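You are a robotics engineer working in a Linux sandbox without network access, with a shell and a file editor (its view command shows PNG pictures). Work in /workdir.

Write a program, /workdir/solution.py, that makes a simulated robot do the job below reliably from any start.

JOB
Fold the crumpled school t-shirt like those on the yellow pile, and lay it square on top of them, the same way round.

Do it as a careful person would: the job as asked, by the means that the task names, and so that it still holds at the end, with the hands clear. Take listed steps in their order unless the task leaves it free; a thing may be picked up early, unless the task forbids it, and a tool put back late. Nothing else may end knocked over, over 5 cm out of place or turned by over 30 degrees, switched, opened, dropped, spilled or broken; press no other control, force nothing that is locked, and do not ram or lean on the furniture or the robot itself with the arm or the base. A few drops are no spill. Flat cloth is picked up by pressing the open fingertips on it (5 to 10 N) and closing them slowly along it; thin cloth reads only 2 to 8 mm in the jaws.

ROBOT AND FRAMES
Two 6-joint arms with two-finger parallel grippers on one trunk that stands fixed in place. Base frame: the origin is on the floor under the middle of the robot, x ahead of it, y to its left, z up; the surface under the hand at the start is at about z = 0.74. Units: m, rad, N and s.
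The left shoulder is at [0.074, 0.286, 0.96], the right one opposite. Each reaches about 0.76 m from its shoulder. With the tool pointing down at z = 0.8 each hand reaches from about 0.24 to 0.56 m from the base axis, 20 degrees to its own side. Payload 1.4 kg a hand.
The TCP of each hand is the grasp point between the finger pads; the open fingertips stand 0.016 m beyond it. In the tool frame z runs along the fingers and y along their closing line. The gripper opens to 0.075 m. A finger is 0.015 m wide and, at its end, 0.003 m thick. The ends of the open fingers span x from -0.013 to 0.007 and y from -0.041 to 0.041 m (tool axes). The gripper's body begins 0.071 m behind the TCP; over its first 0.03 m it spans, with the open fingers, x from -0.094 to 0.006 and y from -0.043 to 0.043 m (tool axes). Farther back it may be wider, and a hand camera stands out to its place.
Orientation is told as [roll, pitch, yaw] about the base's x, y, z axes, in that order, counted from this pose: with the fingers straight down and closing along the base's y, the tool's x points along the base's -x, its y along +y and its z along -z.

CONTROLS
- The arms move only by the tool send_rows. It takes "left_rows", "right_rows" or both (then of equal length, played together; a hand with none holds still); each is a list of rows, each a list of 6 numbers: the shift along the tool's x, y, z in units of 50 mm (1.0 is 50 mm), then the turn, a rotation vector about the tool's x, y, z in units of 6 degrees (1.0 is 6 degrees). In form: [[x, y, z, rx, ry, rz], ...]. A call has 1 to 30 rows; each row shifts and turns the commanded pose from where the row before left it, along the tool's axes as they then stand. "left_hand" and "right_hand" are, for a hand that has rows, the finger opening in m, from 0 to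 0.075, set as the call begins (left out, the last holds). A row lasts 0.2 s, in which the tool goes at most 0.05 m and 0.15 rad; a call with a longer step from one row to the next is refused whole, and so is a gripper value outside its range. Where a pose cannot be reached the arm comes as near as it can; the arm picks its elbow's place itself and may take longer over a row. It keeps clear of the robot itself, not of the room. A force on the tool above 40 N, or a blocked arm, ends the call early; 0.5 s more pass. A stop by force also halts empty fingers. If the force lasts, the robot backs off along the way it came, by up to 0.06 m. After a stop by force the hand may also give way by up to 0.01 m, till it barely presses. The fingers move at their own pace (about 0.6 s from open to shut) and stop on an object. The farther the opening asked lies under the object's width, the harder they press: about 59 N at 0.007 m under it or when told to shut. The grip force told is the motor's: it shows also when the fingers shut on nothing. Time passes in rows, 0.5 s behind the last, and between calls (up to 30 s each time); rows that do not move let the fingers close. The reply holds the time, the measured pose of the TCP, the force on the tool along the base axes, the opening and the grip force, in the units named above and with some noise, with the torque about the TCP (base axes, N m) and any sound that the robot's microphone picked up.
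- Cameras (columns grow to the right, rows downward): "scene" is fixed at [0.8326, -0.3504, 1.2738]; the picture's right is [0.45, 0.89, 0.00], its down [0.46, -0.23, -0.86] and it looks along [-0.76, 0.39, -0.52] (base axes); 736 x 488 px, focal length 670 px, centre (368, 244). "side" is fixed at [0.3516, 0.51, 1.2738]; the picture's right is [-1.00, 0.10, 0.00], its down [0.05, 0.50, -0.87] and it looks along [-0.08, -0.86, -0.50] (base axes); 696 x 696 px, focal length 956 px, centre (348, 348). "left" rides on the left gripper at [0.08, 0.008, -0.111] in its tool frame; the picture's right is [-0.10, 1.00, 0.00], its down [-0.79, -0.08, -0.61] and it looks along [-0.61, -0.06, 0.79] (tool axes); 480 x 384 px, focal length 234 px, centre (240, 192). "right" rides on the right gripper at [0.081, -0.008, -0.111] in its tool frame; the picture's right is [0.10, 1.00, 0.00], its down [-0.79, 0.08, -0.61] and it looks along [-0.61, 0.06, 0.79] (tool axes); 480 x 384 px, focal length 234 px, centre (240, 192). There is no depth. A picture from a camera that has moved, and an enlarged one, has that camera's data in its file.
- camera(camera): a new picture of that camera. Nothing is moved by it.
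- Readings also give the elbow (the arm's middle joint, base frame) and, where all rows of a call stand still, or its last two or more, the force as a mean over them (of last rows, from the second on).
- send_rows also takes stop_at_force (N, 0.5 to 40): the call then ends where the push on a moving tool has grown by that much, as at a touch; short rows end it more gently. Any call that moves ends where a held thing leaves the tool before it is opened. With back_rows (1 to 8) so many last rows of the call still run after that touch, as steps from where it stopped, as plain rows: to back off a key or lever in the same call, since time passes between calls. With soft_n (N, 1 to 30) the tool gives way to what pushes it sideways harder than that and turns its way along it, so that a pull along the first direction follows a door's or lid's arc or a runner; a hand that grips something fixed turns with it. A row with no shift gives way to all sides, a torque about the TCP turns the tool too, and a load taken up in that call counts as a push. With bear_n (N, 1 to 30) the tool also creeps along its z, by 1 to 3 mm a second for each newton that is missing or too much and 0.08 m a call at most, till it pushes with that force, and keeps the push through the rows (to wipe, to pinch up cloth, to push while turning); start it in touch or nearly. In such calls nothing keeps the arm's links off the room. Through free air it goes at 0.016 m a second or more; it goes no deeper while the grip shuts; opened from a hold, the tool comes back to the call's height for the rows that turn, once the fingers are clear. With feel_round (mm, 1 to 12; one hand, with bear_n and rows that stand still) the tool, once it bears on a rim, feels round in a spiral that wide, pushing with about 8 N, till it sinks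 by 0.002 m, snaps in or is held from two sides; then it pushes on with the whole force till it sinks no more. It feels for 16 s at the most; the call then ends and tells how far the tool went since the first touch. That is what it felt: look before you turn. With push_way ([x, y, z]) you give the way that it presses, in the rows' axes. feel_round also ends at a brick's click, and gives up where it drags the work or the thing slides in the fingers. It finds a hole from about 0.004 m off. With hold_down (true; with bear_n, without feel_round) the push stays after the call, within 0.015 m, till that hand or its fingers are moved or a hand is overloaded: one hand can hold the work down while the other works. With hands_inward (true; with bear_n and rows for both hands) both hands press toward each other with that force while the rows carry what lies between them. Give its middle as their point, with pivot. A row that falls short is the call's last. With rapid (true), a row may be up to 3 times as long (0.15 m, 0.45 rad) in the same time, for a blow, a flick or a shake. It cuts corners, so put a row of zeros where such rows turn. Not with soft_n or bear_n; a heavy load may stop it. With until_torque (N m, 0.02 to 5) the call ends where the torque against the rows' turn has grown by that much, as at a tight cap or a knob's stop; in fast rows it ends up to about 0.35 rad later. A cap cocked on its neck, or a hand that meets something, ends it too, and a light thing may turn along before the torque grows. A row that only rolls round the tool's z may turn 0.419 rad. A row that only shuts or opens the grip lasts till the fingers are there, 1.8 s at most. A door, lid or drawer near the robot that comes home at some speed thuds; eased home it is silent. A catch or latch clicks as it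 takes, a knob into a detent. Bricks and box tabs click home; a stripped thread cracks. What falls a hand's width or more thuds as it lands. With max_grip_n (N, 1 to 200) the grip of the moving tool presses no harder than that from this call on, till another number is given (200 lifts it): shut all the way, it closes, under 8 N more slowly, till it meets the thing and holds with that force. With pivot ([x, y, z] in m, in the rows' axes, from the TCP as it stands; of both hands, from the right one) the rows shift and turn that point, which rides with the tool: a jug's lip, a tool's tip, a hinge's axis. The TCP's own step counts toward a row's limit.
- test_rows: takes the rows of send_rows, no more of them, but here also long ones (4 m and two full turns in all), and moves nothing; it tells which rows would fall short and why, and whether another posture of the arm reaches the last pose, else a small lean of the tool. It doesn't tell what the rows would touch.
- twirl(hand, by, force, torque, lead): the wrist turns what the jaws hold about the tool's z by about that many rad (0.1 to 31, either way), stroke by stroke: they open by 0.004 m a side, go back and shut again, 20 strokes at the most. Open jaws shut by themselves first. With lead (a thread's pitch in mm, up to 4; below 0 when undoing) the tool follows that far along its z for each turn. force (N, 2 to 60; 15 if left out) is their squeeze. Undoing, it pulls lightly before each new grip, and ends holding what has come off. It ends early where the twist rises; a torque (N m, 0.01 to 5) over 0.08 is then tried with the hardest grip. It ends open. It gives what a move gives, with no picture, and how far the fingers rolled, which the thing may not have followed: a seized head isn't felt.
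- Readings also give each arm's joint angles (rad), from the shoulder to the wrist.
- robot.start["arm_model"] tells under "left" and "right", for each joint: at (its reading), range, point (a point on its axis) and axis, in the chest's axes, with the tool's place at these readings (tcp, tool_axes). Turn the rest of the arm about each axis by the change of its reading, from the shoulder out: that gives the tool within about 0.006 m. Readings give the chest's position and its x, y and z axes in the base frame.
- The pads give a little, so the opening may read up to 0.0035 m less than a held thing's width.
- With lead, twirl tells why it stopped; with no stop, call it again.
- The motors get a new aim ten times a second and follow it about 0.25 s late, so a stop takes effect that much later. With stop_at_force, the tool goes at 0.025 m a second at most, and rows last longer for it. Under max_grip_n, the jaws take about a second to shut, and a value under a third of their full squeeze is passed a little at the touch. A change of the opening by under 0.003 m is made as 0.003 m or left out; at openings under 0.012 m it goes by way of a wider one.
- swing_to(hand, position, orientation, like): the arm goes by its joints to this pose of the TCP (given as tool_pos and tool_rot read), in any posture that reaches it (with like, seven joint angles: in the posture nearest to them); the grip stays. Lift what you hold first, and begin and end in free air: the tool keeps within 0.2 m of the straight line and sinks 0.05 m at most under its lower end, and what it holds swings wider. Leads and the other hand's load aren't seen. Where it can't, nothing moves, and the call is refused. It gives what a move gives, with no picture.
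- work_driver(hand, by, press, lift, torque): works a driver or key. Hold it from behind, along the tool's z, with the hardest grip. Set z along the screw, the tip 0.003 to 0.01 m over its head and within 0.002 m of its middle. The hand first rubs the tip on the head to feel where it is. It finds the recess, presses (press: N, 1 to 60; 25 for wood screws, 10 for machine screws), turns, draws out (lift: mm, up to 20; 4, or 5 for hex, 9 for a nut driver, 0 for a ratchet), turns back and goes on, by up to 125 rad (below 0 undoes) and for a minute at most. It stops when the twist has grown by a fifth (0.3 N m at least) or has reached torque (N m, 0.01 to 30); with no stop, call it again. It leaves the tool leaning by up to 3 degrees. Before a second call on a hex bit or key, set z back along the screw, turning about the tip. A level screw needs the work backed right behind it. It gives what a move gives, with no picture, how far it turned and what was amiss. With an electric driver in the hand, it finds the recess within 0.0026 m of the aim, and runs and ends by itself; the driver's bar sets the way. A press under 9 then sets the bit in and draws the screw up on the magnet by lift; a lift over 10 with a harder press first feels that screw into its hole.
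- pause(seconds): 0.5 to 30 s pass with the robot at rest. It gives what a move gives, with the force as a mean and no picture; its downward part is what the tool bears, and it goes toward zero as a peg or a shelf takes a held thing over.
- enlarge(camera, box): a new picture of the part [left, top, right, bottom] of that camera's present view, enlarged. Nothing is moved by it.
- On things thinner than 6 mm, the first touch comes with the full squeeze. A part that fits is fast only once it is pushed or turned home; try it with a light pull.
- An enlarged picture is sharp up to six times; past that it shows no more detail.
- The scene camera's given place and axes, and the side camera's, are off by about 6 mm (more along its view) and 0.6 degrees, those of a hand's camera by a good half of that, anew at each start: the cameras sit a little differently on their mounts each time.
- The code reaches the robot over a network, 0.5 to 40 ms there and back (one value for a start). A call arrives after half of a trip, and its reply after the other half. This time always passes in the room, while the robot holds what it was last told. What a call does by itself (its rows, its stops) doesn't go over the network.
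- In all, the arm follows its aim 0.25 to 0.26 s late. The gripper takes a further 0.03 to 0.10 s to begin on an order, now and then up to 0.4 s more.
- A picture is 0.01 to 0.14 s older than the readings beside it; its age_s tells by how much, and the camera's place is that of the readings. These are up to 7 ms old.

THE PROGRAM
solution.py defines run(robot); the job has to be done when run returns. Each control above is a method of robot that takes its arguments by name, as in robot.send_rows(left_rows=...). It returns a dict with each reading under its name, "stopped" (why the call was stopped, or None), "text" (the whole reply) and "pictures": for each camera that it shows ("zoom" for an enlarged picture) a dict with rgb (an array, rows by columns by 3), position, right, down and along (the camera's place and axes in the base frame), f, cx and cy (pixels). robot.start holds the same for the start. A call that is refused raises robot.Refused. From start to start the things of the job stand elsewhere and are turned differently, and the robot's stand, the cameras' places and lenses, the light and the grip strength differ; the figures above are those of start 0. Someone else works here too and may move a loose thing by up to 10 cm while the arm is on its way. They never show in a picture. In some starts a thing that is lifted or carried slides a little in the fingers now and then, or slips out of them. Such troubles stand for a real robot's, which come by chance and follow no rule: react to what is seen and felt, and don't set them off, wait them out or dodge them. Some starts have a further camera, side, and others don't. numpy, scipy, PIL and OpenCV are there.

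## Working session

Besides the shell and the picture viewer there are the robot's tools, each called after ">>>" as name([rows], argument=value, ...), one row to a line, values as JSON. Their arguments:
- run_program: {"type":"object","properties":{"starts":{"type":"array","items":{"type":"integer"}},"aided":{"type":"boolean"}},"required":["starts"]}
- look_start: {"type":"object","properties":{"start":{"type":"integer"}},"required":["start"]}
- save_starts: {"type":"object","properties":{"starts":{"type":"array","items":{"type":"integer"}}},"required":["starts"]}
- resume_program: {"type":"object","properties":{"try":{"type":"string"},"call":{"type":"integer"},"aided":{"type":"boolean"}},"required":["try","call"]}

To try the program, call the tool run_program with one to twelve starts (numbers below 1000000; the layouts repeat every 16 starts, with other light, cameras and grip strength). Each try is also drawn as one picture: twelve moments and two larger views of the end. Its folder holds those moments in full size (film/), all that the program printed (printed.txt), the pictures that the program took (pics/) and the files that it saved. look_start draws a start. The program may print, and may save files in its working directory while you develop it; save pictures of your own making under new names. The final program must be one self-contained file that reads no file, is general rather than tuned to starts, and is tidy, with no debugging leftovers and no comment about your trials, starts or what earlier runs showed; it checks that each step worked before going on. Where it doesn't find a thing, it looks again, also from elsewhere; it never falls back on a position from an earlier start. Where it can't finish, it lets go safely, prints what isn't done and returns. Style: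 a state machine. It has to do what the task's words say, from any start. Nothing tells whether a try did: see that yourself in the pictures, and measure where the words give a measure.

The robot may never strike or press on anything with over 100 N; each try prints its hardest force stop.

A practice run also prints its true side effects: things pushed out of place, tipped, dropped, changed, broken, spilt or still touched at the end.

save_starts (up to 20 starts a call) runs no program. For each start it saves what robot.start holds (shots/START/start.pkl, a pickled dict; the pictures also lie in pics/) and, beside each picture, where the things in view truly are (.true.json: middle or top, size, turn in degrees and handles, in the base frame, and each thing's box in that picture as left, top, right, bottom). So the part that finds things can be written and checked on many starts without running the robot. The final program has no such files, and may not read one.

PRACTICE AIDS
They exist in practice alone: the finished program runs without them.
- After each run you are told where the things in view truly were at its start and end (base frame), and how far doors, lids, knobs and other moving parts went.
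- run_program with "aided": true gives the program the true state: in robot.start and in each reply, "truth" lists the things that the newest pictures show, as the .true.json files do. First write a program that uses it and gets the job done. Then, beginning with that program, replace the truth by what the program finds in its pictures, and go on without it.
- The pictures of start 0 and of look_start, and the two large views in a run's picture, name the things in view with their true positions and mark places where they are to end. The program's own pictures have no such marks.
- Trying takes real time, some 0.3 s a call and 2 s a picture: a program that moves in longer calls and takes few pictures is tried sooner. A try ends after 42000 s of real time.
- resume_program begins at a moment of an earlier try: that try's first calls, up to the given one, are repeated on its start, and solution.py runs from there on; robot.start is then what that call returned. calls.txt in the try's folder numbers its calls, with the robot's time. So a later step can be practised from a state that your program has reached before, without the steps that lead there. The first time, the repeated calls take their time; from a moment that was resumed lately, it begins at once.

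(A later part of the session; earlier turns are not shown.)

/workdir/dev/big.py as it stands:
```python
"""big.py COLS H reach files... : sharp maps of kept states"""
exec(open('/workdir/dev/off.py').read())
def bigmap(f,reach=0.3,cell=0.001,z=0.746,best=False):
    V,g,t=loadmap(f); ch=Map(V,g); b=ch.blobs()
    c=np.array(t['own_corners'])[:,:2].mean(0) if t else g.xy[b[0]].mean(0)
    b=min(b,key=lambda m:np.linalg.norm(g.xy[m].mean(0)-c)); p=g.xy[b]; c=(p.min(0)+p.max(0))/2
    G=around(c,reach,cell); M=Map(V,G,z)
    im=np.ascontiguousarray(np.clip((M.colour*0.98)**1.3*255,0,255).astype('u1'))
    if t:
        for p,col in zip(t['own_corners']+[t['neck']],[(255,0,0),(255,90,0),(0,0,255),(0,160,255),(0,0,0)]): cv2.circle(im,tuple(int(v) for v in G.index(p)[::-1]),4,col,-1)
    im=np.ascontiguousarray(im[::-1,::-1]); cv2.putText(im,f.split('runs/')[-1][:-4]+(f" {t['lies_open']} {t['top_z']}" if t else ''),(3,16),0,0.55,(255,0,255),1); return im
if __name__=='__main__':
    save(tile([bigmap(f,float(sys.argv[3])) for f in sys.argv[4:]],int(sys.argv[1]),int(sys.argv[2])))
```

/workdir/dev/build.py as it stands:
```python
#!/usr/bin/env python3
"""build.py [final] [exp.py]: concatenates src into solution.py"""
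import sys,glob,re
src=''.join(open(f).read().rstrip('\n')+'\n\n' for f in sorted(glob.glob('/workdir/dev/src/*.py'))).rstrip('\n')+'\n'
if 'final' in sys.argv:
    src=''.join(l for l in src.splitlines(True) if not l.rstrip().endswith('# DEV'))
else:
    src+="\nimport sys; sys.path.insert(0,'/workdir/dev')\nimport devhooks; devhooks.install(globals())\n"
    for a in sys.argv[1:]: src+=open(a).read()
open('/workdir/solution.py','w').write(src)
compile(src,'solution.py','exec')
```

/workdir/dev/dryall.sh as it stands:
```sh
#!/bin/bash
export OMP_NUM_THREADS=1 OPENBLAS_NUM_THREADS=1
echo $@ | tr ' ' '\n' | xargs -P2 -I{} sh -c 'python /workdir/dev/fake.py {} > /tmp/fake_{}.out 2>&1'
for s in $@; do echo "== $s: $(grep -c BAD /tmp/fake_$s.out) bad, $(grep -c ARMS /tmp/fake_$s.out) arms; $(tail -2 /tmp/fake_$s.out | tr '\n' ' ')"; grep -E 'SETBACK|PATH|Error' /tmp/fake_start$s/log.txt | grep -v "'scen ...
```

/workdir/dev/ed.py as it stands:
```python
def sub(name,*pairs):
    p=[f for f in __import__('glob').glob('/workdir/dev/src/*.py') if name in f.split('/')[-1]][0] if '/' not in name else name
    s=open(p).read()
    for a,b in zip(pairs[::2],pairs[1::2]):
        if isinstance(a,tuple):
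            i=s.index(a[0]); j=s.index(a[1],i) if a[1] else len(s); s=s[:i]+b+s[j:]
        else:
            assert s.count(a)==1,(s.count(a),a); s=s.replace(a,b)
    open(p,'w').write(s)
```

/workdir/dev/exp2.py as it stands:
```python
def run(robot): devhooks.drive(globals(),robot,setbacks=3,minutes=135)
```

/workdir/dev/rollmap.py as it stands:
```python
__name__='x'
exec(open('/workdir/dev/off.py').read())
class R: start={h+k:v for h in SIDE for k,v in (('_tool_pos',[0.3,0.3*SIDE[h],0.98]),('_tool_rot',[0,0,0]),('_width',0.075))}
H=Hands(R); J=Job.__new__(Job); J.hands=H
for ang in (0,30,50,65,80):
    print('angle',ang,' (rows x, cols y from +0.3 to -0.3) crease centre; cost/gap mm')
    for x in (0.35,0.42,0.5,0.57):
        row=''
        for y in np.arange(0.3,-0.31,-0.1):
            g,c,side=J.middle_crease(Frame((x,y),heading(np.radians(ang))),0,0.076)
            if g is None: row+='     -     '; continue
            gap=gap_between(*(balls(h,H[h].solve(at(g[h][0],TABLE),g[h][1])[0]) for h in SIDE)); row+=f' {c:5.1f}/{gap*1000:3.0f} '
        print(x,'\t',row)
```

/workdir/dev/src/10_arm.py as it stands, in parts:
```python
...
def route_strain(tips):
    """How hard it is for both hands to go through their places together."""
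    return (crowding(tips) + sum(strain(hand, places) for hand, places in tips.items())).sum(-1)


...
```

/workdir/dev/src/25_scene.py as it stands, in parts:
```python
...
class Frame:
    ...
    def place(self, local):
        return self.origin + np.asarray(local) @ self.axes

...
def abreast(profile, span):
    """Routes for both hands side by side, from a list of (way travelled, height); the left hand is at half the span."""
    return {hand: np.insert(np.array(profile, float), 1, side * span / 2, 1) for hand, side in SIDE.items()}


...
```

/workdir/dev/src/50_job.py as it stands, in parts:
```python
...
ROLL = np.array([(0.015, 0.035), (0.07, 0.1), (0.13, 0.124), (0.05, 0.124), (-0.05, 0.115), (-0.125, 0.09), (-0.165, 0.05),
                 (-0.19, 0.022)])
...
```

```bash
cd /workdir; sed -i 's/for ang in (0,30,50,65,80)/for ang in (0,30,50,65,80,100)/' dev/rollmap.py; python dev/rollmap.py 2>&1 | tail -32; bash dev/dryall.sh 0 10 ; for s in 0 10; do grep -E "\] (first|roll|tuck|lay site|shove|stack) " /tmp/fake_start$s/log.txt | grep -v truth | sed 's/np.float64//g; s/array//g' | cut -c1-400; cat /tmp/fake_$s.out | head; done
```

```text
angle 0  (rows x, cols y from +0.3 to -0.3) crease centre; cost/gap mm
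0.35 	    4.7/121    3.6/ 97    3.2/ 53    3.0/ 45    3.2/ 53    3.6/ 97    4.7/121 
0.42 	    5.7/ 31    4.8/ 59    3.7/ 72    3.3/ 68    3.7/ 72    4.8/ 59    5.7/ 31 
0.5 	      -        5.2/ 43    4.7/ 30    4.7/ 30    4.7/ 30    5.2/ 43      -     
0.57 	      -        9.5/ 37    6.0/ 31    5.0/ 46    6.0/ 31    9.5/ 37      -     
angle 30  (rows x, cols y from +0.3 to -0.3) crease centre; cost/gap mm
0.35 	    6.4/ 48    4.1/ 32    4.1/ 39    3.6/ 40    2.9/ 44    5.4/ 41    7.5/ 41 
0.42 	   14.4/ 30    4.8/ 40    3.5/ 30    3.6/ 44    3.5/ 32    5.4/ 31    5.8/ 18 
0.5 	      -       13.6/ 44    7.3/ 39    3.8/ 58    2.9/ 36    3.5/ 53    5.1/ 19 
0.57 	      -          -       21.4/ 71    8.0/ 37    5.2/ 27    5.5/ 45      -     
angle 50  (rows x, cols y from +0.3 to -0.3) crease centre; cost/gap mm
0.35 	   22.7/ 34    8.3/ 32    3.7/ 29    4.5/ 24    6.7/ 10    5.9/ 12    9.1/ 21 
0.42 	      -       13.5/ 30    4.9/ 38    3.2/ 30    3.9/ 18    5.3/ 17    5.9/ 12 
0.5 	      -          -        7.9/ 37    4.3/ 16    3.4/ 25    4.4/ 21    4.2/ 19 
0.57 	      -          -       21.7/ 47    6.4/ 13    5.3/ 16    6.8/ 20      -     
angle 65  (rows x, cols y from +0.3 to -0.3) crease centre; cost/gap mm
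0.35 	      -       13.6/ 20    9.1/ 11    5.0/ 19    6.1/ 10    4.8/ 10   10.4/ 16 
0.42 	      -       10.5/ 22    4.4/ 17    3.7/ 31    3.8/ 19    4.1/ 12    5.9/ 25 
0.5 	      -       14.7/ 12    5.8/ 15    4.2/ 19    4.5/ 25    4.3/ 19    8.6/ 19 
0.57 	      -          -       34.8/ 30    7.9/ 13    6.3/ 19    7.0/ 18      -     
angle 80  (rows x, cols y from +0.3 to -0.3) crease centre; cost/gap mm
0.35 	      -       15.0/  9    5.8/ 13    7.0/ 13    5.2/ 14   13.1/ 13   14.7/  9 
0.42 	      -        5.1/ 17    4.5/ 19    3.7/ 27    4.2/ 14    3.6/ 18    8.4/ 14 
0.5 	      -        8.8/ 13    6.9/ 14    5.7/ 14    5.7/ 21    4.5/ 14      -     
0.57 	      -       19.7/ 14   15.7/ 13    9.6/  9    8.3/ 15    7.8/ 16      -     
angle 100  (rows x, cols y from +0.3 to -0.3) crease centre; cost/gap mm
0.35 	   13.9/  9   12.0/ 31    6.5/ 16    5.5/ 13    3.6/ 13   13.5/ 11      -     
0.42 	    8.4/ 14    4.2/ 19    3.9/ 12    3.6/ 25    2.9/ 44    4.8/ 25      -     
0.5 	      -        6.6/ 12    4.2/ 19    4.8/ 10    4.3/ 24    8.7/ 11      -     
0.57 	      -        8.7/ 14    7.0/ 15    8.1/  9   14.2/ 13   20.7/ 22      -     
== 0: 0 bad, 0 arms; None None robot time 230 cpu 36 
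PATH survey take_tip start_afresh trail trail try_span lay_down take_corners spread lay_down take_hem lay_flat first_side second_side roll stage stage stack square_up square_up square_up
== 10: 5 bad, 1 arms; None None robot time 250 cpu 38 
PATH survey take_tip start_afresh trail trail try_span lay_down take_corners spread lay_down take_hem lay_flat first_side second_side roll stage stage stage stack square_up square_up square_up
[78 98s 17] lay site [ 0.255 -0.055] [0.985 0.174] 0.11
[85 113s 23] first [((11.7), 1, ([ 0.45, -0.19]), 110), ((10.1), 1, ([ 0.42 , -0.145]), 100), ((12.7), 1, ([0.27, 0.11]), -20), ((15.3), 1, ([0.585, 0.08 ]), -140), ((16.5), -1, ([0.45 , 0.185]), -110), ((14.9), -1, ([0.42, 0.14]), -100)]
[96 134s 25] tuck 0.28 [('right', ([ 0.492, -0.105]), ([1.757, 0.   , 0.   ])), ('left', ([0.431, 0.239]), ([-1.384,  0.   ,  0.   ]))]
[107 147s 26] roll 4.36 [('left', ([0.461, 0.072]), ([ 0.201, -0.086, -0.017])), ('right', ([0.306, 0.04 ]), ([0.201, 0.257, 0.052]))]
[124 170s 30] shove right 0.09 13 13 [1.571 0.    0.   ] [-0.368  0.391 -0.151] hold [ 0.004 -0.024] [ 0.603 -0.506  0.74 ] -1.94 [-0.499 -0.086]
[133 184s 31] stack right 0.11 [-1.641  0.     0.   ] [ 0.499 -0.471] [ 0.256 -0.462]
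[147 203s 33] shove right 0.0 4 4 [-0.524  0.     0.   ] [-0.594  0.     0.   ] hold [-0.001 -0.017] [ 0.343 -0.482  0.786] -0.07 [-0.026  0.001]
[158 215s 35] shove right 0.0 4 4 [-0.524  0.     0.   ] [-0.594  0.     0.   ] hold [-0.002 -0.023] [ 0.342 -0.487  0.786] -0.07 [-0.019  0.002]
None None
robot time 230 cpu 36
[85 107s 19] lay site [ 0.24 -0.19] [1. 0.] 0.29
[95 122s 23] first [((9.3), 1, ([0.285, 0.05 ]), -20), ((11.4), 1, ([0.315, 0.08 ]), -30)]
[106 140s 24] tuck 0.36 [('left', ([ 0.281, -0.032]), ([-0.344,  0.   ,  0.   ])), ('right', ([ 0.61 , -0.153]), ([-0.344,  0.411, -0.147]))]
[117 154s 26] roll 2.65 [('left', ([0.5  , 0.059]), ([-1.894, -0.083, -0.248])), ('right', ([ 0.449, -0.094]), ([1.248, 0.138, 0.414]))]
[134 179s 30] shove right 2.79 11 13 [-0.698  0.     0.   ] [-0.365  0.717 -0.274] hold [-0.002 -0.002] [ 0.658 -0.584  0.74 ] 0.33 [ 0.45  -0.639]
[143 195s 32] shove right 2.18 11 13 [-0.349  0.59  -0.215] [-0.543  0.717 -0.433] hold [-0.027  0.019] [ 0.631 -0.684  0.74 ] -0.19 [-0.019 -0.152]
[152 206s 33] stack right 1.23 [-1.449  0.096 -0.78 ] [ 0.553 -0.688] [ 0.308 -0.712]
[166 224s 35] shove right 0.06 4 4 [-0.873  0.224 -0.267] [-0.873  0.18  -0.214] hold [0. 0.] [ 0.398 -0.73   0.786] 0.0 [-0.023 -0.016]
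[177 236s 36] shove right 0.06 4 4 [-0.873  0.224 -0.267] [-0.873  0.224 -0.267] hold [0. 0.] [ 0.4   -0.731  0.786] 0.0 [-0.014 -0.017]
BAD 165.0 right [ 0.255 -0.039  0.78 ] [ 0.95  0.32  2.36  0.03 -0.06  0.07] 0.389 -0.009
BAD 165.0 right [ 0.255 -0.038  0.781] [ 0.94  0.34  2.32  0.09 -0.06  0.2 ] 0.429 -0.009
BAD 165.0 right [ 0.254 -0.038  0.782] [ 0.92  0.35  2.28  0.15 -0.06  0.32] 0.466 -0.009
BAD 165.0 right [ 0.253 -0.037  0.783] [ 0.91  0.37  2.25  0.21 -0.05  0.44] 0.501 -0.009
BAD 165.0 right [ 0.253 -0.036  0.783] [ 0.89  0.38  2.22  0.26 -0.04  0.56] 0.533 -0.008
ARMS 165.0 -0.003
None None
robot time 250 cpu 38
```

```bash
cd /workdir; cat > /tmp/e.py <<'E'
import sys; sys.path.insert(0,'/workdir/dev')
from ed import sub
sub('50_job',"route_strain(place(abreast([(fold + ROLL[-1, 0] - 0.025, 0.02)], span)))","route_strain(place(abreast([(fold + ROLL[-1, 0] - 0.07, 0.1)], span)))")
E
python /tmp/e.py; python dev/build.py dev/exp2.py; bash dev/dryall.sh 10 9 3 1; for s in 10 9 3 1; do grep -E "\] (first|roll|tuck|shove|stack) " /tmp/fake_start$s/log.txt | grep -v truth | sed 's/np.float64//g; s/array//g' | cut -c1-300|head -6; cat /tmp/fake_$s.out | head -4; done; grep -h -o "out of reach.\{0,160\}" runs/026*/calls.txt runs/026*/log.txt runs/027*/* 2>/dev/null | head -3; grep -n "short" dev/src_v6/30_move.py
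```

```text
== 10: 0 bad, 0 arms; None None robot time 237 cpu 35 
PATH survey take_tip start_afresh trail trail try_span lay_down take_corners spread lay_down take_hem lay_flat first_side second_side roll stage stage stack square_up square_up square_up
== 9: 0 bad, 1 arms; None None robot time 221 cpu 33 
PATH survey take_tip start_afresh trail trail try_span lay_down take_corners spread lay_down take_hem lay_flat first_side second_side roll stage stage stack square_up square_up
== 3: 0 bad, 1 arms; None None robot time 248 cpu 38 
PATH survey take_tip start_afresh trail trail try_span lay_down take_corners spread lay_down take_hem lay_flat first_side second_side roll stage stage stage stack square_up square_up
== 1: 0 bad, 0 arms; None None robot time 235 cpu 35 
PATH survey take_tip start_afresh trail trail try_span lay_down take_corners spread lay_down take_hem lay_flat first_side second_side roll stage stage stack square_up square_up square_up
[95 122s 22] first [((11.2), 1, ([0.3  , 0.035]), -20), ((11.7), 1, ([0.36, 0.11]), -40)]
[106 140s 24] tuck 0.48 [('left', ([ 0.296, -0.048]), ([-0.344,  0.   ,  0.   ])), ('right', ([ 0.625, -0.168]), ([-0.344,  0.493, -0.177]))]
[117 154s 25] roll 2.99 [('left', ([0.516, 0.041]), ([-1.929, -0.183, -0.49 ])), ('right', ([ 0.46 , -0.108]), ([1.213, 0.153, 0.409]))]
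[134 176s 29] shove right 2.55 13 13 [-1.047 -0.035  0.06 ] [-0.688  0.647 -0.532] hold [-0.034  0.023] [ 0.62  -0.708  0.74 ] 0.36 [ 0.444 -0.621]
[143 194s 30] stack right 1.21 [-1.274  0.23  -0.751] [ 0.551 -0.728] [ 0.308 -0.712]
[157 211s 32] shove right 0.06 4 4 [-0.873  0.224 -0.267] [-0.873  0.18  -0.214] hold [0. 0.] [ 0.398 -0.729  0.786] 0.0 [-0.024 -0.016]
None None
robot time 237 cpu 35
[94 121s 21] first [((13.5), -1, ([0.585, 0.035]), 140), ((13.4), -1, ([0.585, 0.005]), 130)]
[105 141s 23] tuck 0.33 [('right', ([ 0.507, -0.027]), ([ 2.276,  0.113, -0.133])), ('left', ([0.282, 0.241]), ([-0.865,  0.   ,  0.   ]))]
[116 155s 25] roll 2.64 [('left', ([0.515, 0.212]), ([ 0.689, -0.067, -0.056])), ('right', ([0.393, 0.111]), ([0.689, 0.471, 0.389]))]
[133 177s 29] shove left 0.35 13 13 [1.047 0.209 0.363] [-1.267  0.23  -0.733] hold [-0.026 -0.042] [ 0.526 -0.159  0.74 ] -2.31 [-0.209  0.093]
[141 190s 30] stack right 0.06 [1.518 0.    0.   ] [ 0.453 -0.11 ] [ 0.208 -0.114]
[155 207s 32] shove right 0.0 4 4 [0.698 0.    0.   ] [0.698 0.    0.   ] hold [0. 0.] [ 0.299 -0.105  0.785] 0.0 [-0.023  0.012]
ARMS 164.0 0.003
None None
robot time 221 cpu 33
[99 124s 23] first [((12.2), 1, ([0.54 , 0.005]), -130), ((12.4), 1, ([0.33 , 0.125]), -60)]
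[119 151s 27] tuck 0.28 [('left', ([0.462, 0.036]), ([-2.25,  0.  ,  0.  ])), ('right', ([ 0.236, -0.231]), ([ 0.891, -0.055, -0.068]))]
[130 164s 28] roll 3.57 [('left', ([ 0.35 , -0.101]), ([-0.698,  0.535, -0.449])), ('right', ([ 0.47 , -0.201]), ([-0.698,  0.   ,  0.   ]))]
[147 188s 32] shove right 3.14 10 13 [-0.698  0.     0.   ] [ 1.686  0.056 -0.485] hold [ 0.018 -0.016] [ 0.57  -0.559  0.74 ] 2.38 [0.412 0.476]
[156 203s 34] shove right 0.24 13 13 [-0.524  0.302 -0.175] [-0.663  0.55  -0.43 ] hold [ 0.005 -0.   ] [ 0.56  -0.717  0.74 ] -0.14 [-0.015 -0.175]
[165 215s 35] stack right 0.33 [-1.606 -0.015 -0.436] [ 0.451 -0.708] [ 0.208 -0.717]
ARMS 172.9 -0.001
None None
robot time 248 cpu 38
[95 119s 22] first [((11.9), 1, ([0.555, 0.02 ]), -130), ((11.5), 1, ([0.3 , 0.02]), -20)]
[106 137s 23] tuck 0.48 [('left', ([ 0.296, -0.062]), ([-0.343,  0.   ,  0.   ])), ('right', ([ 0.625, -0.182]), ([-0.343,  0.493, -0.176]))]
[117 151s 25] roll 3.76 [('left', ([0.517, 0.026]), ([-1.658, -0.03 , -0.348])), ('right', ([ 0.463, -0.122]), ([1.222, 0.149, 0.41 ]))]
[134 174s 29] shove right 0.44 13 13 [-1.222 -0.024  0.066] [-0.801  0.583 -0.602] hold [-0.003 -0.002] [ 0.601 -0.721  0.74 ] 0.42 [ 0.397 -0.604]
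[143 191s 30] stack right 0.76 [-1.484  0.061 -0.695] [ 0.501 -0.723] [ 0.256 -0.716]
[157 209s 32] shove right 0.02 4 4 [-0.873  0.135 -0.16 ] [-0.803  0.049 -0.05 ] hold [0.001 0.017] [ 0.346 -0.697  0.787] 0.07 [-0.025  0.001]
None None
robot time 235 cpu 35
out of reach, approached as far as the arm can', 'row 20 (row 20: the arm would meet the other arm; short by 0.004 m and 0.0 rad)'), ('stops so far', '1, the hardest at 40 
out of reach, approached as far as the arm can', 'row 7 (row 7: the arm would meet the other arm; short by 0.025 m and 0.017 rad)'), ('stops so far', '1, the hardest at 40 
out of reach, approached as far as the arm can', 'row 7 (row 7: the arm would meet the other arm; short by 0.008 m and 0.035 rad)'), ('the left forearm leant on something, 
46:            short = any('out of reach' in key for key in reply)
49:            if short or reply['stopped'] or first + 30 >= length:
51:                    self._follow(self.arms[hand], short or bool(reply['stopped']), touching)
58:            if short and (missed > 0.03 or first + 30 < length):
59:                raise Setback('a move fell short')
62:    def _follow(arm, cut_short, touching):
64:        if touching and not cut_short:
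67:        share = 1.0 if cut_short or arm.unsure else 0.4
70:        arm.unsure = cut_short
156:        """Go by the joints to joint angles, on the shortest of several ways that keeps the arms apart."""
```

```bash
cd /workdir; cat > /tmp/e.py <<'E'
import sys; sys.path.insert(0,'/workdir/dev')
from ed import sub
sub('30_move',"""short = re.search(r'out of reach.*?row (\\d+)', reply['text'])""","""short = re.search(r'row (\\d+)', ' '.join(note for name, note in reply.items() if 'out of reach' in name))""")
E
python /tmp/e.py; python dev/build.py dev/exp2.py; grep -n "short = " solution.py; bash dev/dryall.sh 2; rm -rf dev/src_v7; cp -r dev/src dev/src_v7
```

```text
825:            short = re.search(r'row (\d+)', ' '.join(note for name, note in reply.items() if 'out of reach' in name))
== 2: 0 bad, 0 arms; None None robot time 222 cpu 33 
PATH survey take_tip start_afresh trail trail try_span lay_down take_corners spread lay_down take_hem lay_flat first_side second_side roll stage stage stack square_up square_up
```

>>> run_program(starts=[16,17,18,19,21,22,23,24,25,26,27,31], aided=true)

```text
start 16: the program ran to its end; ended at 402 s after 226 calls; force stops 0; side effects: none; picture: runs/028_start16/film.png
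truly, at the start (base frame, m): yellow school t-shirt middle [0.441, -0.003, 0.77], its own corners (two of the hem, then the upper outer ends) [[0.405, 0.003, 0.741], [0.405, 0.061, 0.742], [0.392, 0.022, 0.763], [0.475, 0.002, 0.741]], the middle of its top edge [0.464, 0.065, 0.743], 21% lying open; folded school t-shirt middle [0.355, -0.465, 0.771], turned -89.0 degrees; folded school t-shirt middle [0.365, -0.461, 0.75], turned -91.0 degrees
truly, at the end (base frame, m): yellow school t-shirt middle [0.353, -0.469, 0.794], its own corners (two of the hem, then the upper outer ends) [[0.443, -0.438, 0.792], [0.43, -0.529, 0.787], [0.408, -0.422, 0.797], [0.397, -0.469, 0.786]], the middle of its top edge [0.468, -0.471, 0.783], 29% lying open; folded school t-shirt middle [0.355, -0.465, 0.771], turned -89.0 degrees; folded school t-shirt middle [0.365, -0.461, 0.75], turned -91.0 degrees
None None

start 17: the program ran to its end; ended at 384 s after 207 calls; force stops 0; side effects: none; picture: runs/028_start17/film.png
truly, at the start (base frame, m): yellow school t-shirt middle [0.442, -0.376, 0.77], its own corners (two of the hem, then the upper outer ends) [[0.41, -0.358, 0.741], [0.43, -0.303, 0.742], [0.405, -0.336, 0.763], [0.475, -0.383, 0.741]], the middle of its top edge [0.487, -0.32, 0.743], 21% lying open
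truly, at the end (base frame, m): yellow school t-shirt middle [0.365, -0.696, 0.796], its own corners (two of the hem, then the upper outer ends) [[0.476, -0.684, 0.779], [0.432, -0.73, 0.787], [0.41, -0.65, 0.8], [0.4, -0.749, 0.795]], the middle of its top edge [0.476, -0.69, 0.783], 28% lying open; folded school t-shirt middle [0.355, -0.715, 0.771], turned -89.0 degrees; folded school t-shirt middle [0.365, -0.711, 0.75], turned -91.0 degrees
None None

start 18: the program ran to its end; ended at 310 s after 170 calls; force stops 0; side effects: sh tee is still touched; picture: runs/028_start18/film.png
truly, at the start (base frame, m): yellow school t-shirt middle [0.399, -0.025, 0.77], its own corners (two of the hem, then the upper outer ends) [[0.363, -0.025, 0.741], [0.353, 0.032, 0.742], [0.347, -0.009, 0.763], [0.432, -0.014, 0.741]], the middle of its top edge [0.411, 0.046, 0.743], 21% lying open; folded school t-shirt middle [0.305, -0.415, 0.771], turned -89.0 degrees; folded school t-shirt middle [0.315, -0.411, 0.75], turned -91.0 degrees
truly, at the end (base frame, m): yellow school t-shirt middle [0.276, -0.1, 1.137], its own corners (two of the hem, then the upper outer ends) [[0.24, -0.153, 1.073], [0.322, -0.377, 1.226], [0.314, -0.21, 0.95], [0.216, 0.117, 1.215]], the middle of its top edge [0.257, 0.025, 1.019], 18% lying open
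lay_down the shirt is not folded

start 19: the program ran to its end; ended at 406 s after 256 calls; force stops 0; side effects: none; picture: runs/028_start19/film.png
truly, at the start (base frame, m): yellow school t-shirt middle [0.411, -0.283, 0.77], its own corners (two of the hem, then the upper outer ends) [[0.375, -0.276, 0.741], [0.377, -0.217, 0.742], [0.363, -0.256, 0.763], [0.445, -0.278, 0.741]], the middle of its top edge [0.437, -0.215, 0.743], 21% lying open; folded school t-shirt middle [0.305, -0.715, 0.771], turned -89.0 degrees; folded school t-shirt middle [0.315, -0.711, 0.75], turned -91.0 degrees
truly, at the end (base frame, m): yellow school t-shirt middle [0.279, -0.921, 0.758], its own corners (two of the hem, then the upper outer ends) [[0.282, -0.905, 0.741], [0.296, -0.918, 0.741], [0.314, -0.952, 0.759], [0.249, -0.954, 0.768]], the middle of its top edge [0.313, -1.008, 0.735], 20% lying open; folded school t-shirt middle [0.278, -0.721, 0.771], turned -106.0 degrees; folded school t-shirt middle [0.302, -0.728, 0.75], turned -102.0 degrees
recover the folded shirt is not on the pile

start 21: the program ran to its end; ended at 375 s after 219 calls; force stops 0; side effects: sh tee is still touched; picture: runs/028_start21/film.png
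truly, at the start (base frame, m): yellow school t-shirt middle [0.5, -0.33, 0.77], its own corners (two of the hem, then the upper outer ends) [[0.464, -0.323, 0.741], [0.465, -0.264, 0.742], [0.452, -0.303, 0.763], [0.533, -0.325, 0.741]], the middle of its top edge [0.524, -0.262, 0.743], 21% lying open; folded school t-shirt middle [0.405, -0.665, 0.771], turned -89.0 degrees; folded school t-shirt middle [0.415, -0.66, 0.75], turned -91.0 degrees
truly, at the end (base frame, m): yellow school t-shirt middle [0.283, -0.229, 1.119], its own corners (two of the hem, then the upper outer ends) [[0.28, -0.09, 0.912], [0.321, -0.37, 0.907], [0.311, -0.494, 1.222], [0.232, 0.009, 1.204]], the middle of its top edge [0.236, -0.229, 1.179], 20% lying open
lay_down the shirt is not folded

start 22: the program ran to its end; ended at 316 s after 172 calls; force stops 0; side effects: none; picture: runs/028_start22/film.png
truly, at the start (base frame, m): yellow school t-shirt middle [0.447, -0.181, 0.77], its own corners (two of the hem, then the upper outer ends) [[0.416, -0.163, 0.741], [0.437, -0.108, 0.742], [0.411, -0.141, 0.763], [0.481, -0.188, 0.741]], the middle of its top edge [0.493, -0.126, 0.743], 21% lying open; folded school t-shirt middle [0.405, -0.515, 0.771], turned -89.0 degrees; folded school t-shirt middle [0.415, -0.511, 0.75], turned -91.0 degrees
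truly, at the end (base frame, m): yellow school t-shirt middle [0.397, -0.508, 0.794], its own corners (two of the hem, then the upper outer ends) [[0.488, -0.473, 0.792], [0.494, -0.543, 0.791], [0.434, -0.458, 0.8], [0.443, -0.515, 0.787]], the middle of its top edge [0.509, -0.522, 0.784], 27% lying open; folded school t-shirt middle [0.403, -0.515, 0.771], turned -89.0 degrees; folded school t-shirt middle [0.414, -0.511, 0.75], turned -91.0 degrees
None None

start 23: the program ran to its end; ended at 282 s after 157 calls; force stops 0; side effects: none; picture: runs/028_start23/film.png
truly, at the start (base frame, m): yellow school t-shirt middle [0.448, -0.061, 0.77], its own corners (two of the hem, then the upper outer ends) [[0.414, -0.047, 0.741], [0.426, 0.01, 0.742], [0.406, -0.026, 0.763], [0.482, -0.062, 0.741]], the middle of its top edge [0.485, 0.001, 0.743], 21% lying open; folded school t-shirt middle [0.405, -0.415, 0.771], turned -89.0 degrees; folded school t-shirt middle [0.415, -0.41, 0.75], turned -91.0 degrees
truly, at the end (base frame, m): yellow school t-shirt middle [0.401, -0.419, 0.794], its own corners (two of the hem, then the upper outer ends) [[0.484, -0.377, 0.789], [0.475, -0.446, 0.788], [0.456, -0.381, 0.796], [0.435, -0.45, 0.789]], the middle of its top edge [0.518, -0.406, 0.779], 28% lying open; folded school t-shirt middle [0.399, -0.414, 0.771], turned -90.0 degrees; folded school t-shirt middle [0.415, -0.411, 0.75], turned -91.0 degrees
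None None

start 24: the program ran to its end; ended at 257 s after 151 calls; force stops 0; side effects: none; picture: runs/028_start24/film.png
truly, at the start (base frame, m): yellow school t-shirt middle [0.459, 0.008, 0.77], its own corners (two of the hem, then the upper outer ends) [[0.429, 0.029, 0.741], [0.454, 0.082, 0.742], [0.426, 0.052, 0.763], [0.492, -0.001, 0.741]], the middle of its top edge [0.509, 0.06, 0.743], 21% lying open; folded school t-shirt middle [0.405, -0.315, 0.771], turned -89.0 degrees; folded school t-shirt middle [0.415, -0.311, 0.75], turned -91.0 degrees
truly, at the end (base frame, m): yellow school t-shirt middle [0.399, -0.313, 0.793], its own corners (two of the hem, then the upper outer ends) [[0.485, -0.25, 0.79], [0.478, -0.363, 0.791], [0.454, -0.288, 0.791], [0.453, -0.337, 0.788]], the middle of its top edge [0.516, -0.306, 0.783], 30% lying open; folded school t-shirt middle [0.405, -0.315, 0.771], turned -89.0 degrees; folded school t-shirt middle [0.415, -0.311, 0.75], turned -91.0 degrees
None None

start 25: the program ran to its end; ended at 304 s after 171 calls; force stops 0; side effects: none; picture: runs/028_start25/film.png
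truly, at the start (base frame, m): yellow school t-shirt middle [0.317, 0.301, 0.77], its own corners (two of the hem, then the upper outer ends) [[0.285, 0.318, 0.741], [0.304, 0.374, 0.742], [0.279, 0.34, 0.763], [0.351, 0.296, 0.741]], the middle of its top edge [0.361, 0.359, 0.743], 21% lying open; folded school t-shirt middle [0.305, -0.115, 0.771], turned -89.0 degrees; folded school t-shirt middle [0.315, -0.111, 0.75], turned -91.0 degrees
truly, at the end (base frame, m): yellow school t-shirt middle [0.297, -0.111, 0.794], its own corners (two of the hem, then the upper outer ends) [[0.363, -0.088, 0.791], [0.376, -0.136, 0.784], [0.336, -0.053, 0.799], [0.355, -0.093, 0.794]], the middle of its top edge [0.409, -0.142, 0.783], 28% lying open; folded school t-shirt middle [0.304, -0.115, 0.771], turned -89.0 degrees; folded school t-shirt middle [0.314, -0.111, 0.75], turned -91.0 degrees
None None

start 26: the program ran to its end; ended at 300 s after 155 calls; force stops 0; side effects: sh tee is still touched; picture: runs/028_start26/film.png
truly, at the start (base frame, m): yellow school t-shirt middle [0.418, -0.277, 0.77], its own corners (two of the hem, then the upper outer ends) [[0.388, -0.255, 0.741], [0.414, -0.203, 0.742], [0.385, -0.233, 0.763], [0.451, -0.287, 0.741]], the middle of its top edge [0.469, -0.226, 0.743], 21% lying open
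truly, at the end (base frame, m): yellow school t-shirt middle [0.501, -0.258, 0.752], its own corners (two of the hem, then the upper outer ends) [[0.627, -0.36, 0.758], [0.62, -0.367, 0.746], [0.397, -0.102, 0.761], [0.518, -0.277, 0.741]], the middle of its top edge [0.45, -0.119, 0.741], 32% lying open
trail the shirt is not folded

start 27: the program ran to its end; ended at 316 s after 178 calls; force stops 0; side effects: sh tee is still touched; picture: runs/028_start27/film.png
truly, at the start (base frame, m): yellow school t-shirt middle [0.438, -0.023, 0.77], its own corners (two of the hem, then the upper outer ends) [[0.403, -0.01, 0.741], [0.415, 0.048, 0.742], [0.395, 0.011, 0.763], [0.472, -0.024, 0.741]], the middle of its top edge [0.473, 0.04, 0.743], 21% lying open; folded school t-shirt middle [0.405, -0.415, 0.771], turned -89.0 degrees; folded school t-shirt middle [0.415, -0.411, 0.75], turned -91.0 degrees
truly, at the end (base frame, m): yellow school t-shirt middle [0.647, 0.057, 0.756], its own corners (two of the hem, then the upper outer ends) [[0.611, -0.124, 0.744], [0.73, -0.088, 0.749], [0.462, 0.125, 0.745], [0.661, 0.165, 0.746]], the middle of its top edge [0.685, 0.224, 0.742], 42% lying open; folded school t-shirt middle [0.415, -0.411, 0.75], turned -91.0 degrees; folded school t-shirt middle [0.405, -0.415, 0.771], turned -89.0 degrees
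start_afresh the shirt is not folded

start 31: the program ran to its end; ended at 315 s after 176 calls; force stops 0; side effects: sh tee is still touched; picture: runs/028_start31/film.png
truly, at the start (base frame, m): yellow school t-shirt middle [0.419, -0.011, 0.77], its own corners (two of the hem, then the upper outer ends) [[0.392, 0.014, 0.741], [0.424, 0.063, 0.742], [0.392, 0.036, 0.763], [0.45, -0.025, 0.741]], the middle of its top edge [0.475, 0.034, 0.743], 21% lying open; folded school t-shirt middle [0.305, -0.415, 0.771], turned -89.0 degrees; folded school t-shirt middle [0.315, -0.411, 0.75], turned -91.0 degrees
truly, at the end (base frame, m): yellow school t-shirt middle [0.569, -0.038, 0.746], its own corners (two of the hem, then the upper outer ends) [[0.696, -0.246, 0.741], [0.458, -0.256, 0.744], [0.363, 0.055, 0.743], [0.522, 0.001, 0.749]], the middle of its top edge [0.582, 0.166, 0.742], 67% lying open; folded school t-shirt middle [0.315, -0.411, 0.75], turned -91.0 degrees; folded school t-shirt middle [0.305, -0.415, 0.771], turned -89.0 degrees
spread the shirt is not folded
```

```bash
cd /workdir; for s in 16 17 18 19 21 22 23 24 25 26 27 31; do echo "== $s $(grep -E 'END' runs/028_start$s/log.txt | cut -c1-60)"; grep -E '^PATH' runs/028_start$s/log.txt | sed 's/start_afresh/afresh/g'; grep SETBACK runs/028_start$s/log.txt | cut -c1-200; done; cat dev/seq.py
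```

```text
== 16 [226 402s 8339] END None None
PATH survey take_tip afresh trail trail try_span lay_down take_corners spread lay_down take_corners spread lay_down take_hem lay_flat turn_over spread lay_down take_hem lay_flat first_side second_side roll ! recover roll stage stage stack square_up square_up
[152 288s 6687] SETBACK roll the fingers shut on nothing
== 17 [207 384s 8508] END None None
PATH survey take_tip afresh trail trail try_span lay_down take_corners spread lay_down take_hem lay_flat turn_over spread lay_down take_hem lay_flat first_side second_side roll stage stage stack square_up square_up square_up
== 18 [170 310s 8147] END lay_down the shirt is not folded
PATH survey take_tip afresh trail trail try_span trail try_span lay_down take_corners spread lay_down take_corners spread lay_down take_hem lay_flat turn_over spread lay_down take_corners spread lay_down take_tip afresh trail trail try_span
== 19 [256 406s 8499] END recover the folded shirt is not on the p
PATH survey take_tip afresh trail trail try_span lay_down take_corners spread lay_down take_hem lay_flat turn_over spread lay_down take_hem lay_flat first_side second_side roll ! recover roll stage stage stage stage !
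[155 266s 6314] SETBACK roll the fingers shut on nothing
[256 406s 8498] SETBACK stage the folded shirt is out of reach
== 21 [219 376s 8162] END lay_down the shirt is not folded
PATH survey take_tip afresh trail trail try_span lay_down take_hem lay_flat turn_over spread lay_down take_hem lay_flat first_side second_side ! recover second_side ! recover second_side take_tip afresh trail trail try_span lay_down take_corners spread
[125 220s 4863] SETBACK second_side the fingers shut on nothing
[146 251s 5207] SETBACK second_side the fingers shut on nothing
== 22 [172 316s 7498] END None None
PATH survey take_tip afresh trail trail try_span lay_down take_hem lay_flat turn_over spread lay_down take_hem lay_flat first_side second_side roll stage stage stack square_up
== 23 [157 282s 5547] END None None
PATH survey take_tip afresh trail trail try_span lay_down take_hem lay_flat first_side second_side roll stage stage stage stack square_up
== 24 [151 257s 5090] END None None
PATH survey take_tip afresh trail trail try_span lay_down take_hem lay_flat first_side second_side roll stage stage stack square_up square_up
== 25 [171 304s 7252] END None None
PATH survey take_tip afresh trail trail try_span lay_down take_hem lay_flat first_side second_side roll stage stage stage stack square_up square_up square_up
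== 26 [155 300s 8385] END trail the shirt is not folded
PATH survey take_tip afresh trail trail try_span trail try_span lay_down take_tip afresh trail trail try_span lay_down take_tip afresh trail trail try_span trail try_span trail
== 27 [178 316s 8146] END start_afresh the shirt is not folded
PATH survey take_tip afresh trail trail try_span lay_down take_corners spread lay_down take_corners spread lay_down take_tip afresh trail trail try_span lay_down take_corners spread lay_down take_corners spread lay_down take_corners spread lay_down take_tip
== 31 [176 315s 8106] END spread the shirt is not folded
PATH survey take_tip afresh trail trail try_span lay_down take_corners spread lay_down take_corners spread lay_down take_corners spread lay_down take_tip afresh trail trail try_span trail try_span lay_down take_corners spread lay_down take_corners
"""seq.py RUN COLS H reach start:regex ... : sharp maps"""
import sys; A=sys.argv[1:]; __name__='x'
exec(open('/workdir/dev/big.py').read())
import re,os
ims=[]
for a in A[4:]:
    ss,pat=a.split(':')
    for s in ss.split(','):
        fs=[f for f in sorted(glob.glob(f'/workdir/runs/{A[0]}_start{s}/m*.pkl')) if re.search(pat.rstrip('$^'),os.path.basename(f))]
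        if pat.endswith('$'): fs=fs[-1:]
        if pat.endswith('^'): fs=fs[:1]
        for f in fs: ims.append(bigmap(f,float(A[3]),z=0.79 if 'stacked' in f else 0.752 if 'packet' in f else 0.746))
save(tile(ims,int(A[1]),int(A[2])))
```

```bash
cd /workdir; for s in 16 17 18 19 21 22 23 24 25 26 27 31; do echo "== $s"; grep -E "\] (trail|taut|stock|lay|pair) " runs/028_start$s/log.txt | grep -v -E "truth|lay site" | sed 's/np.float64//g; s/array//g' | awk '{ $2=""; $3=""; print }' | cut -c1-110 | sed -E 's/(trail (left|right)).*tip/\1/; s/(stock [0-9.]+ [0-9.]+).*\] (False|\[.*)/\1 \2/; s/lay \[[^]]*\] \[[^]]*\] (\[[^]]*\]).*/lay \1/' | tr '\n' ';' | sed 's/  */ /g'; echo; done; python dev/seq.py 028 7 250 0.36 '18,26:stock|trail'
```

```text
== 16
[30 stock 0.215 0.25 False;[37 trail right [ 0.06 -0.024];[46 trail right [-0.044 -0.084];[54 taut 0.443;[60 stock 0.46 0.526 False;[68 taut 0.336;[74 stock 0.623 0.667 False;[85 taut 0.458;[91 stock 0.751 0.862 False;[91 pair -2.87 1 span 0.28689670829962394;[102 stock 0.911 0.809 False;[102 lay [0.006 0.004];[102 pair -2.12 1 span 0.3383480047148394;[109 taut 0.367;[115 stock 0.64 0.713 False;[115 pair -2.68 -1 span 0.2818657630386482;[126 stock 0.914 0.821 [0.277 0.003];[126 lay [0.003 0.006];
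== 17
[36 stock 0.219 0.254 False;[44 trail right [ 0.084 -0.031];[52 trail right [-0.001 -0.079];[60 taut 0.412;[66 stock 0.505 0.563 False;[73 taut 0.41;[79 stock 0.694 0.798 False;[79 pair -2.02 1 span 0.2789655112137918;[93 stock 0.919 0.839 False;[93 lay [0.007 0.004];[93 pair -1.38 1 span 0.35802467632938517;[100 taut 0.391;[106 stock 0.642 0.719 False;[106 pair -2.74 -1 span 0.2843796729765705;[117 stock 0.906 0.808 [ 0.276 -0. ];[117 lay [0.008 0.006];
== 18
[30 stock 0.217 0.252 False;[37 trail right [ 0.08 -0.023];[46 trail right [-0.031 -0.084];[53 taut 0.409;[58 trail right [-0.037 -0.058];[65 taut 0.41;[71 stock 0.48 0.55 False;[78 taut 0.353;[84 stock 0.643 0.689 [0.287 0.061];[94 taut 0.439;[101 stock 0.716 0.816 False;[101 pair -2.95 1 span 0.26019421467250936;[115 stock 0.908 0.838 False;[115 lay [0.01 0.008];[115 pair -1.99 1 span 0.35729217100656047;[122 taut 0.392;[128 stock 0.551 0.626 False;[135 taut 0.292;[141 stock 0.615 0.697 False;[151 trail left [-0.128 -0.05 ];[161 trail left [-0.029 -0.118];[170 taut 0.493;
== 19
[36 stock 0.22 0.256 False;[44 trail right [ 0.1 -0.02];[53 trail right [ 0.018 -0.054];[62 taut 0.423;[68 stock 0.475 0.537 False;[76 taut 0.434;[85 stock 0.638 0.724 False;[85 pair -2.59 1 span 0.27930348847825354;[99 stock 0.895 0.848 False;[99 lay [0.011 0.008];[99 pair -1.57 1 span 0.34868822637754904;[106 taut 0.375;[112 stock 0.636 0.726 False;[112 pair -2.69 -1 span 0.2812342837765494;[126 stock 0.89 0.819 [0.275 0.001];[126 lay [0.008 0.008];
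== 21
[36 stock 0.226 0.262 False;[44 trail right [ 0.087 -0.01 ];[53 trail right [-0.039 -0.016];[61 taut 0.438;[71 stock 0.779 0.877 False;[71 pair -2.89 1 span 0.28346830415228014;[82 stock 0.899 0.846 False;[82 lay [0.012 0.005];[82 pair -2.62 1 span 0.3546461135315424;[90 taut 0.425;[99 stock 0.708 0.807 False;[99 pair -2.44 -1 span 0.2771999284081335;[110 stock 0.898 0.797 [0.283 0.008];[110 lay [0.005 0.005];[177 stock 0.529 0.59 [ 0.135 -0.01 ];[184 trail right [-0.059 0.11 ];[194 trail right [0.031 0.101];[204 taut 0.481;[211 stock 0.622 0.677 False;[219 taut 0.459;
== 22
[30 stock 0.233 0.271 False;[40 trail right [ 0.087 -0.008];[50 trail right [-0.005 -0.001];[59 taut 0.443;[68 stock 0.727 0.831 False;[68 pair -2.9 1 span 0.278692454376721;[79 stock 0.91 0.836 False;[79 lay [0.01 0.005];[79 pair -2.63 1 span 0.3540819549859026;[87 taut 0.414;[96 stock 0.704 0.802 False;[96 pair -2.75 -1 span 0.28972394175702115;[107 stock 0.946 0.833 [ 0.284 -0.005];[107 lay [0.003 0.004];
== 23
[30 stock 0.219 0.255 False;[39 trail left [ 0.073 -0.016];[50 trail left [-0.079 0.026];[58 taut 0.463;[64 stock 0.819 0.939 [0.287 0.005];[64 pair -2.86 1 span 0.28332308776325454;[75 stock 0.923 0.819 [ 0.281 -0.002];[75 lay [0.005 0.004];
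== 24
[30 stock 0.222 0.258 False;[38 trail left [0.073 0.018];[47 trail left [-0.081 0.031];[55 taut 0.463;[61 stock 0.797 0.908 [0.285 0.014];[61 pair -2.93 1 span 0.286289653394768;[72 stock 0.901 0.826 [0.272 0.01 ];[72 lay [0.011 0.005];
== 25
[30 stock 0.203 0.235 False;[38 trail left [0.059 0.046];[46 trail left [ 0. -0.024];[55 taut 0.435;[64 stock 0.719 0.824 False;[64 pair -2.77 1 span 0.2763785565956836;[75 stock 0.913 0.833 [0.282 0.008];[75 lay [0.007 0.003];
== 26
[36 stock 0.227 0.264 False;[44 trail right [ 0.089 -0.025];[52 trail right [-0.001 -0.08 ];[59 taut 0.377;[64 trail right [-0.046 -0.041];[72 taut 0.436;[78 stock 0.429 0.494 False;[86 trail right [ 0.057 -0.075];[94 trail right [-0.035 0.024];[102 taut 0.441;[108 stock 0.332 0.386 False;[116 trail right [-0.04 0.007];[124 trail right [ 0.052 -0.031];[132 taut 0.353;[137 trail right [0.025 0.016];[145 taut 0.374;[150 trail right [-0.007 -0.001];
== 27
[30 stock 0.225 0.262 False;[40 trail left [ 0.035 -0.042];[50 trail left [0.046 0.003];[60 taut 0.431;[66 stock 0.437 0.506 False;[73 taut 0.284;[79 stock 0.685 0.767 False;[86 taut 0.333;[92 stock 0.399 0.46 False;[102 trail left [ 0.016 -0.056];[113 trail left [-0.014 -0.052];[121 taut 0.422;[127 stock 0.528 0.6 False;[135 taut 0.344;[141 stock 0.6 0.666 False;[153 taut 0.509;[159 stock 0.561 0.612 False;[168 taut 0.344;[174 stock 0.457 0.53 False;
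== 31
[30 stock 0.232 0.27 False;[40 trail left [ 0.043 -0.067];[48 trail left [0.044 0.014];[58 taut 0.435;[64 stock 0.461 0.527 False;[72 taut 0.31;[78 stock 0.7 0.744 False;[87 taut 0.412;[93 stock 0.645 0.683 False;[101 taut 0.507;[107 stock 0.516 0.57 False;[115 trail left [-0.056 0.024];[125 trail left [0.055 0.06 ];[134 taut 0.407;[141 trail left [0.015 0.018];[150 taut 0.418;[159 stock 0.673 0.674 False;[166 taut 0.443;[172 stock 0.706 0.681 False;
```

View /tmp/v.png

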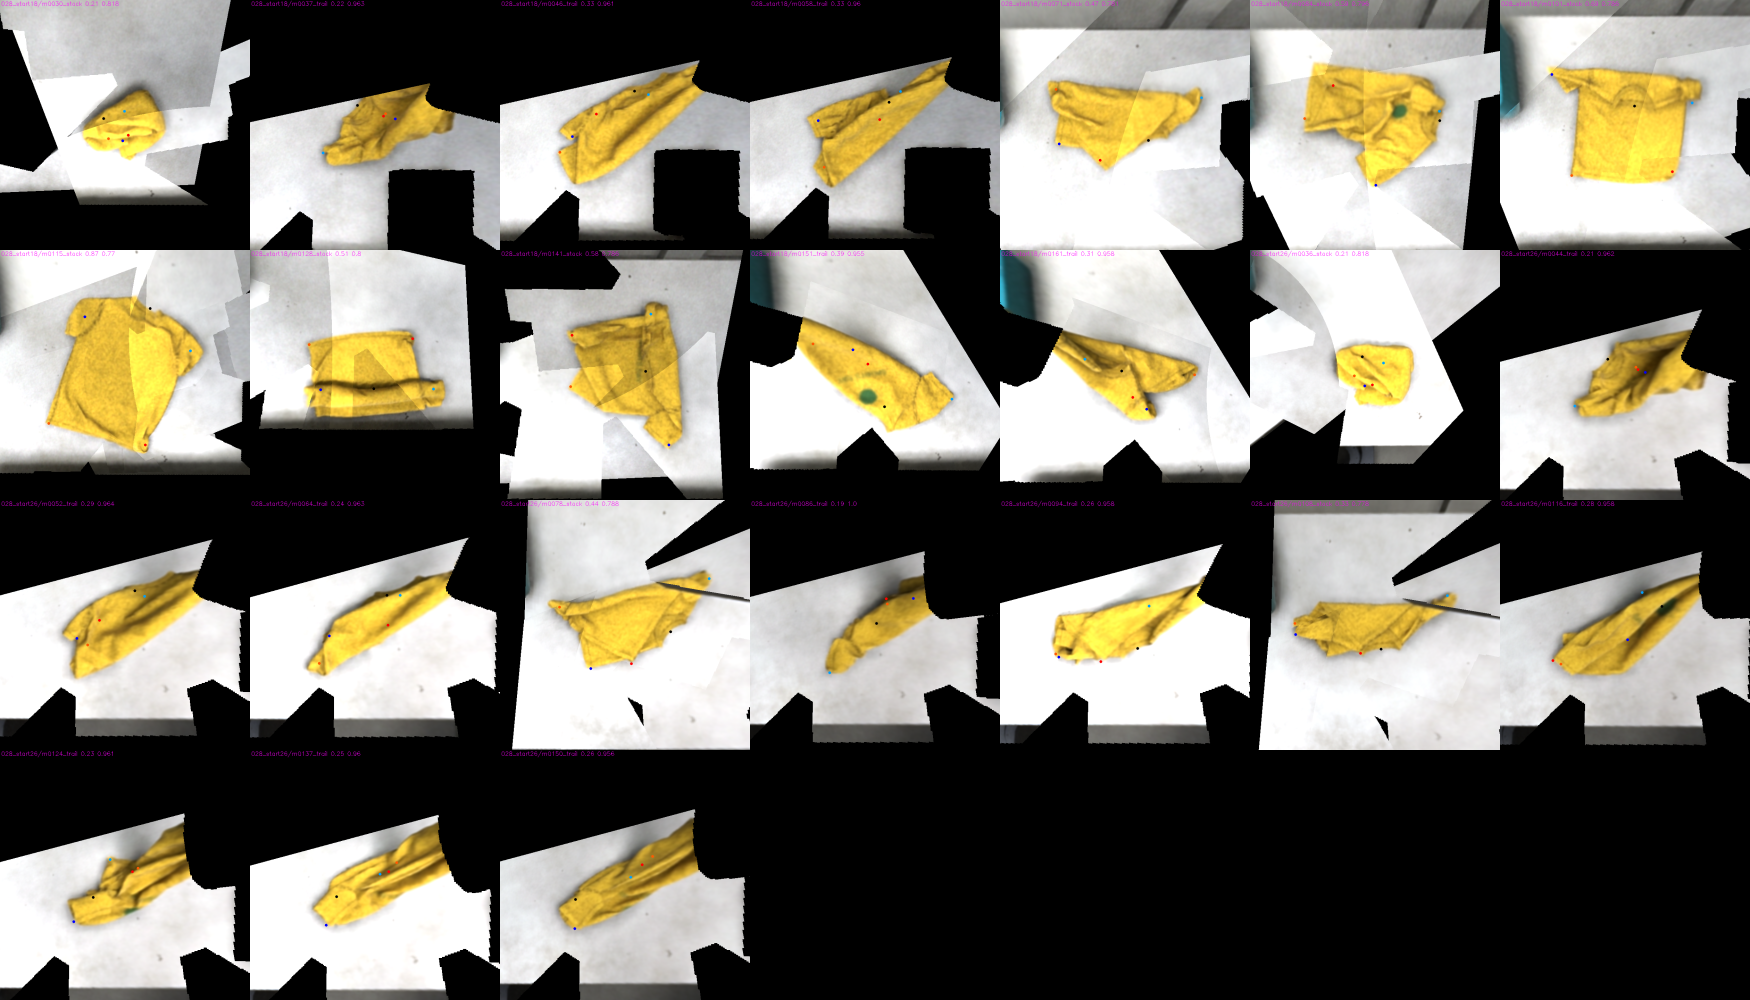

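```bash
cd /workdir; python dev/seq.py 028 7 250 0.33 '27,31:stock|trail'; cp /tmp/v.png /tmp/v1.png; python dev/seq.py 028 7 250 0.33 '16,17,19:stock|trail'; cp /tmp/v.png /tmp/v2.png; cat dev/big.py
```

```text
"""big.py COLS H reach files... : sharp maps of kept states"""
exec(open('/workdir/dev/off.py').read())
def bigmap(f,reach=0.3,cell=0.001,z=0.746,best=False):
    V,g,t=loadmap(f); ch=Map(V,g); b=ch.blobs()
    c=np.array(t['own_corners'])[:,:2].mean(0) if t else g.xy[b[0]].mean(0)
    b=min(b,key=lambda m:np.linalg.norm(g.xy[m].mean(0)-c)); p=g.xy[b]; c=(p.min(0)+p.max(0))/2
    G=around(c,reach,cell); M=Map(V,G,z)
    im=np.ascontiguousarray(np.clip((M.colour*0.98)**1.3*255,0,255).astype('u1'))
    if t:
        for p,col in zip(t['own_corners']+[t['neck']],[(255,0,0),(255,90,0),(0,0,255),(0,160,255),(0,0,0)]): cv2.circle(im,tuple(int(v) for v in G.index(p)[::-1]),4,col,-1)
    im=np.ascontiguousarray(im[::-1,::-1]); cv2.putText(im,f.split('runs/')[-1][:-4]+(f" {t['lies_open']} {t['top_z']}" if t else ''),(3,16),0,0.55,(255,0,255),1); return im
if __name__=='__main__':
    save(tile([bigmap(f,float(sys.argv[3])) for f in sys.argv[4:]],int(sys.argv[1]),int(sys.argv[2])))
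```

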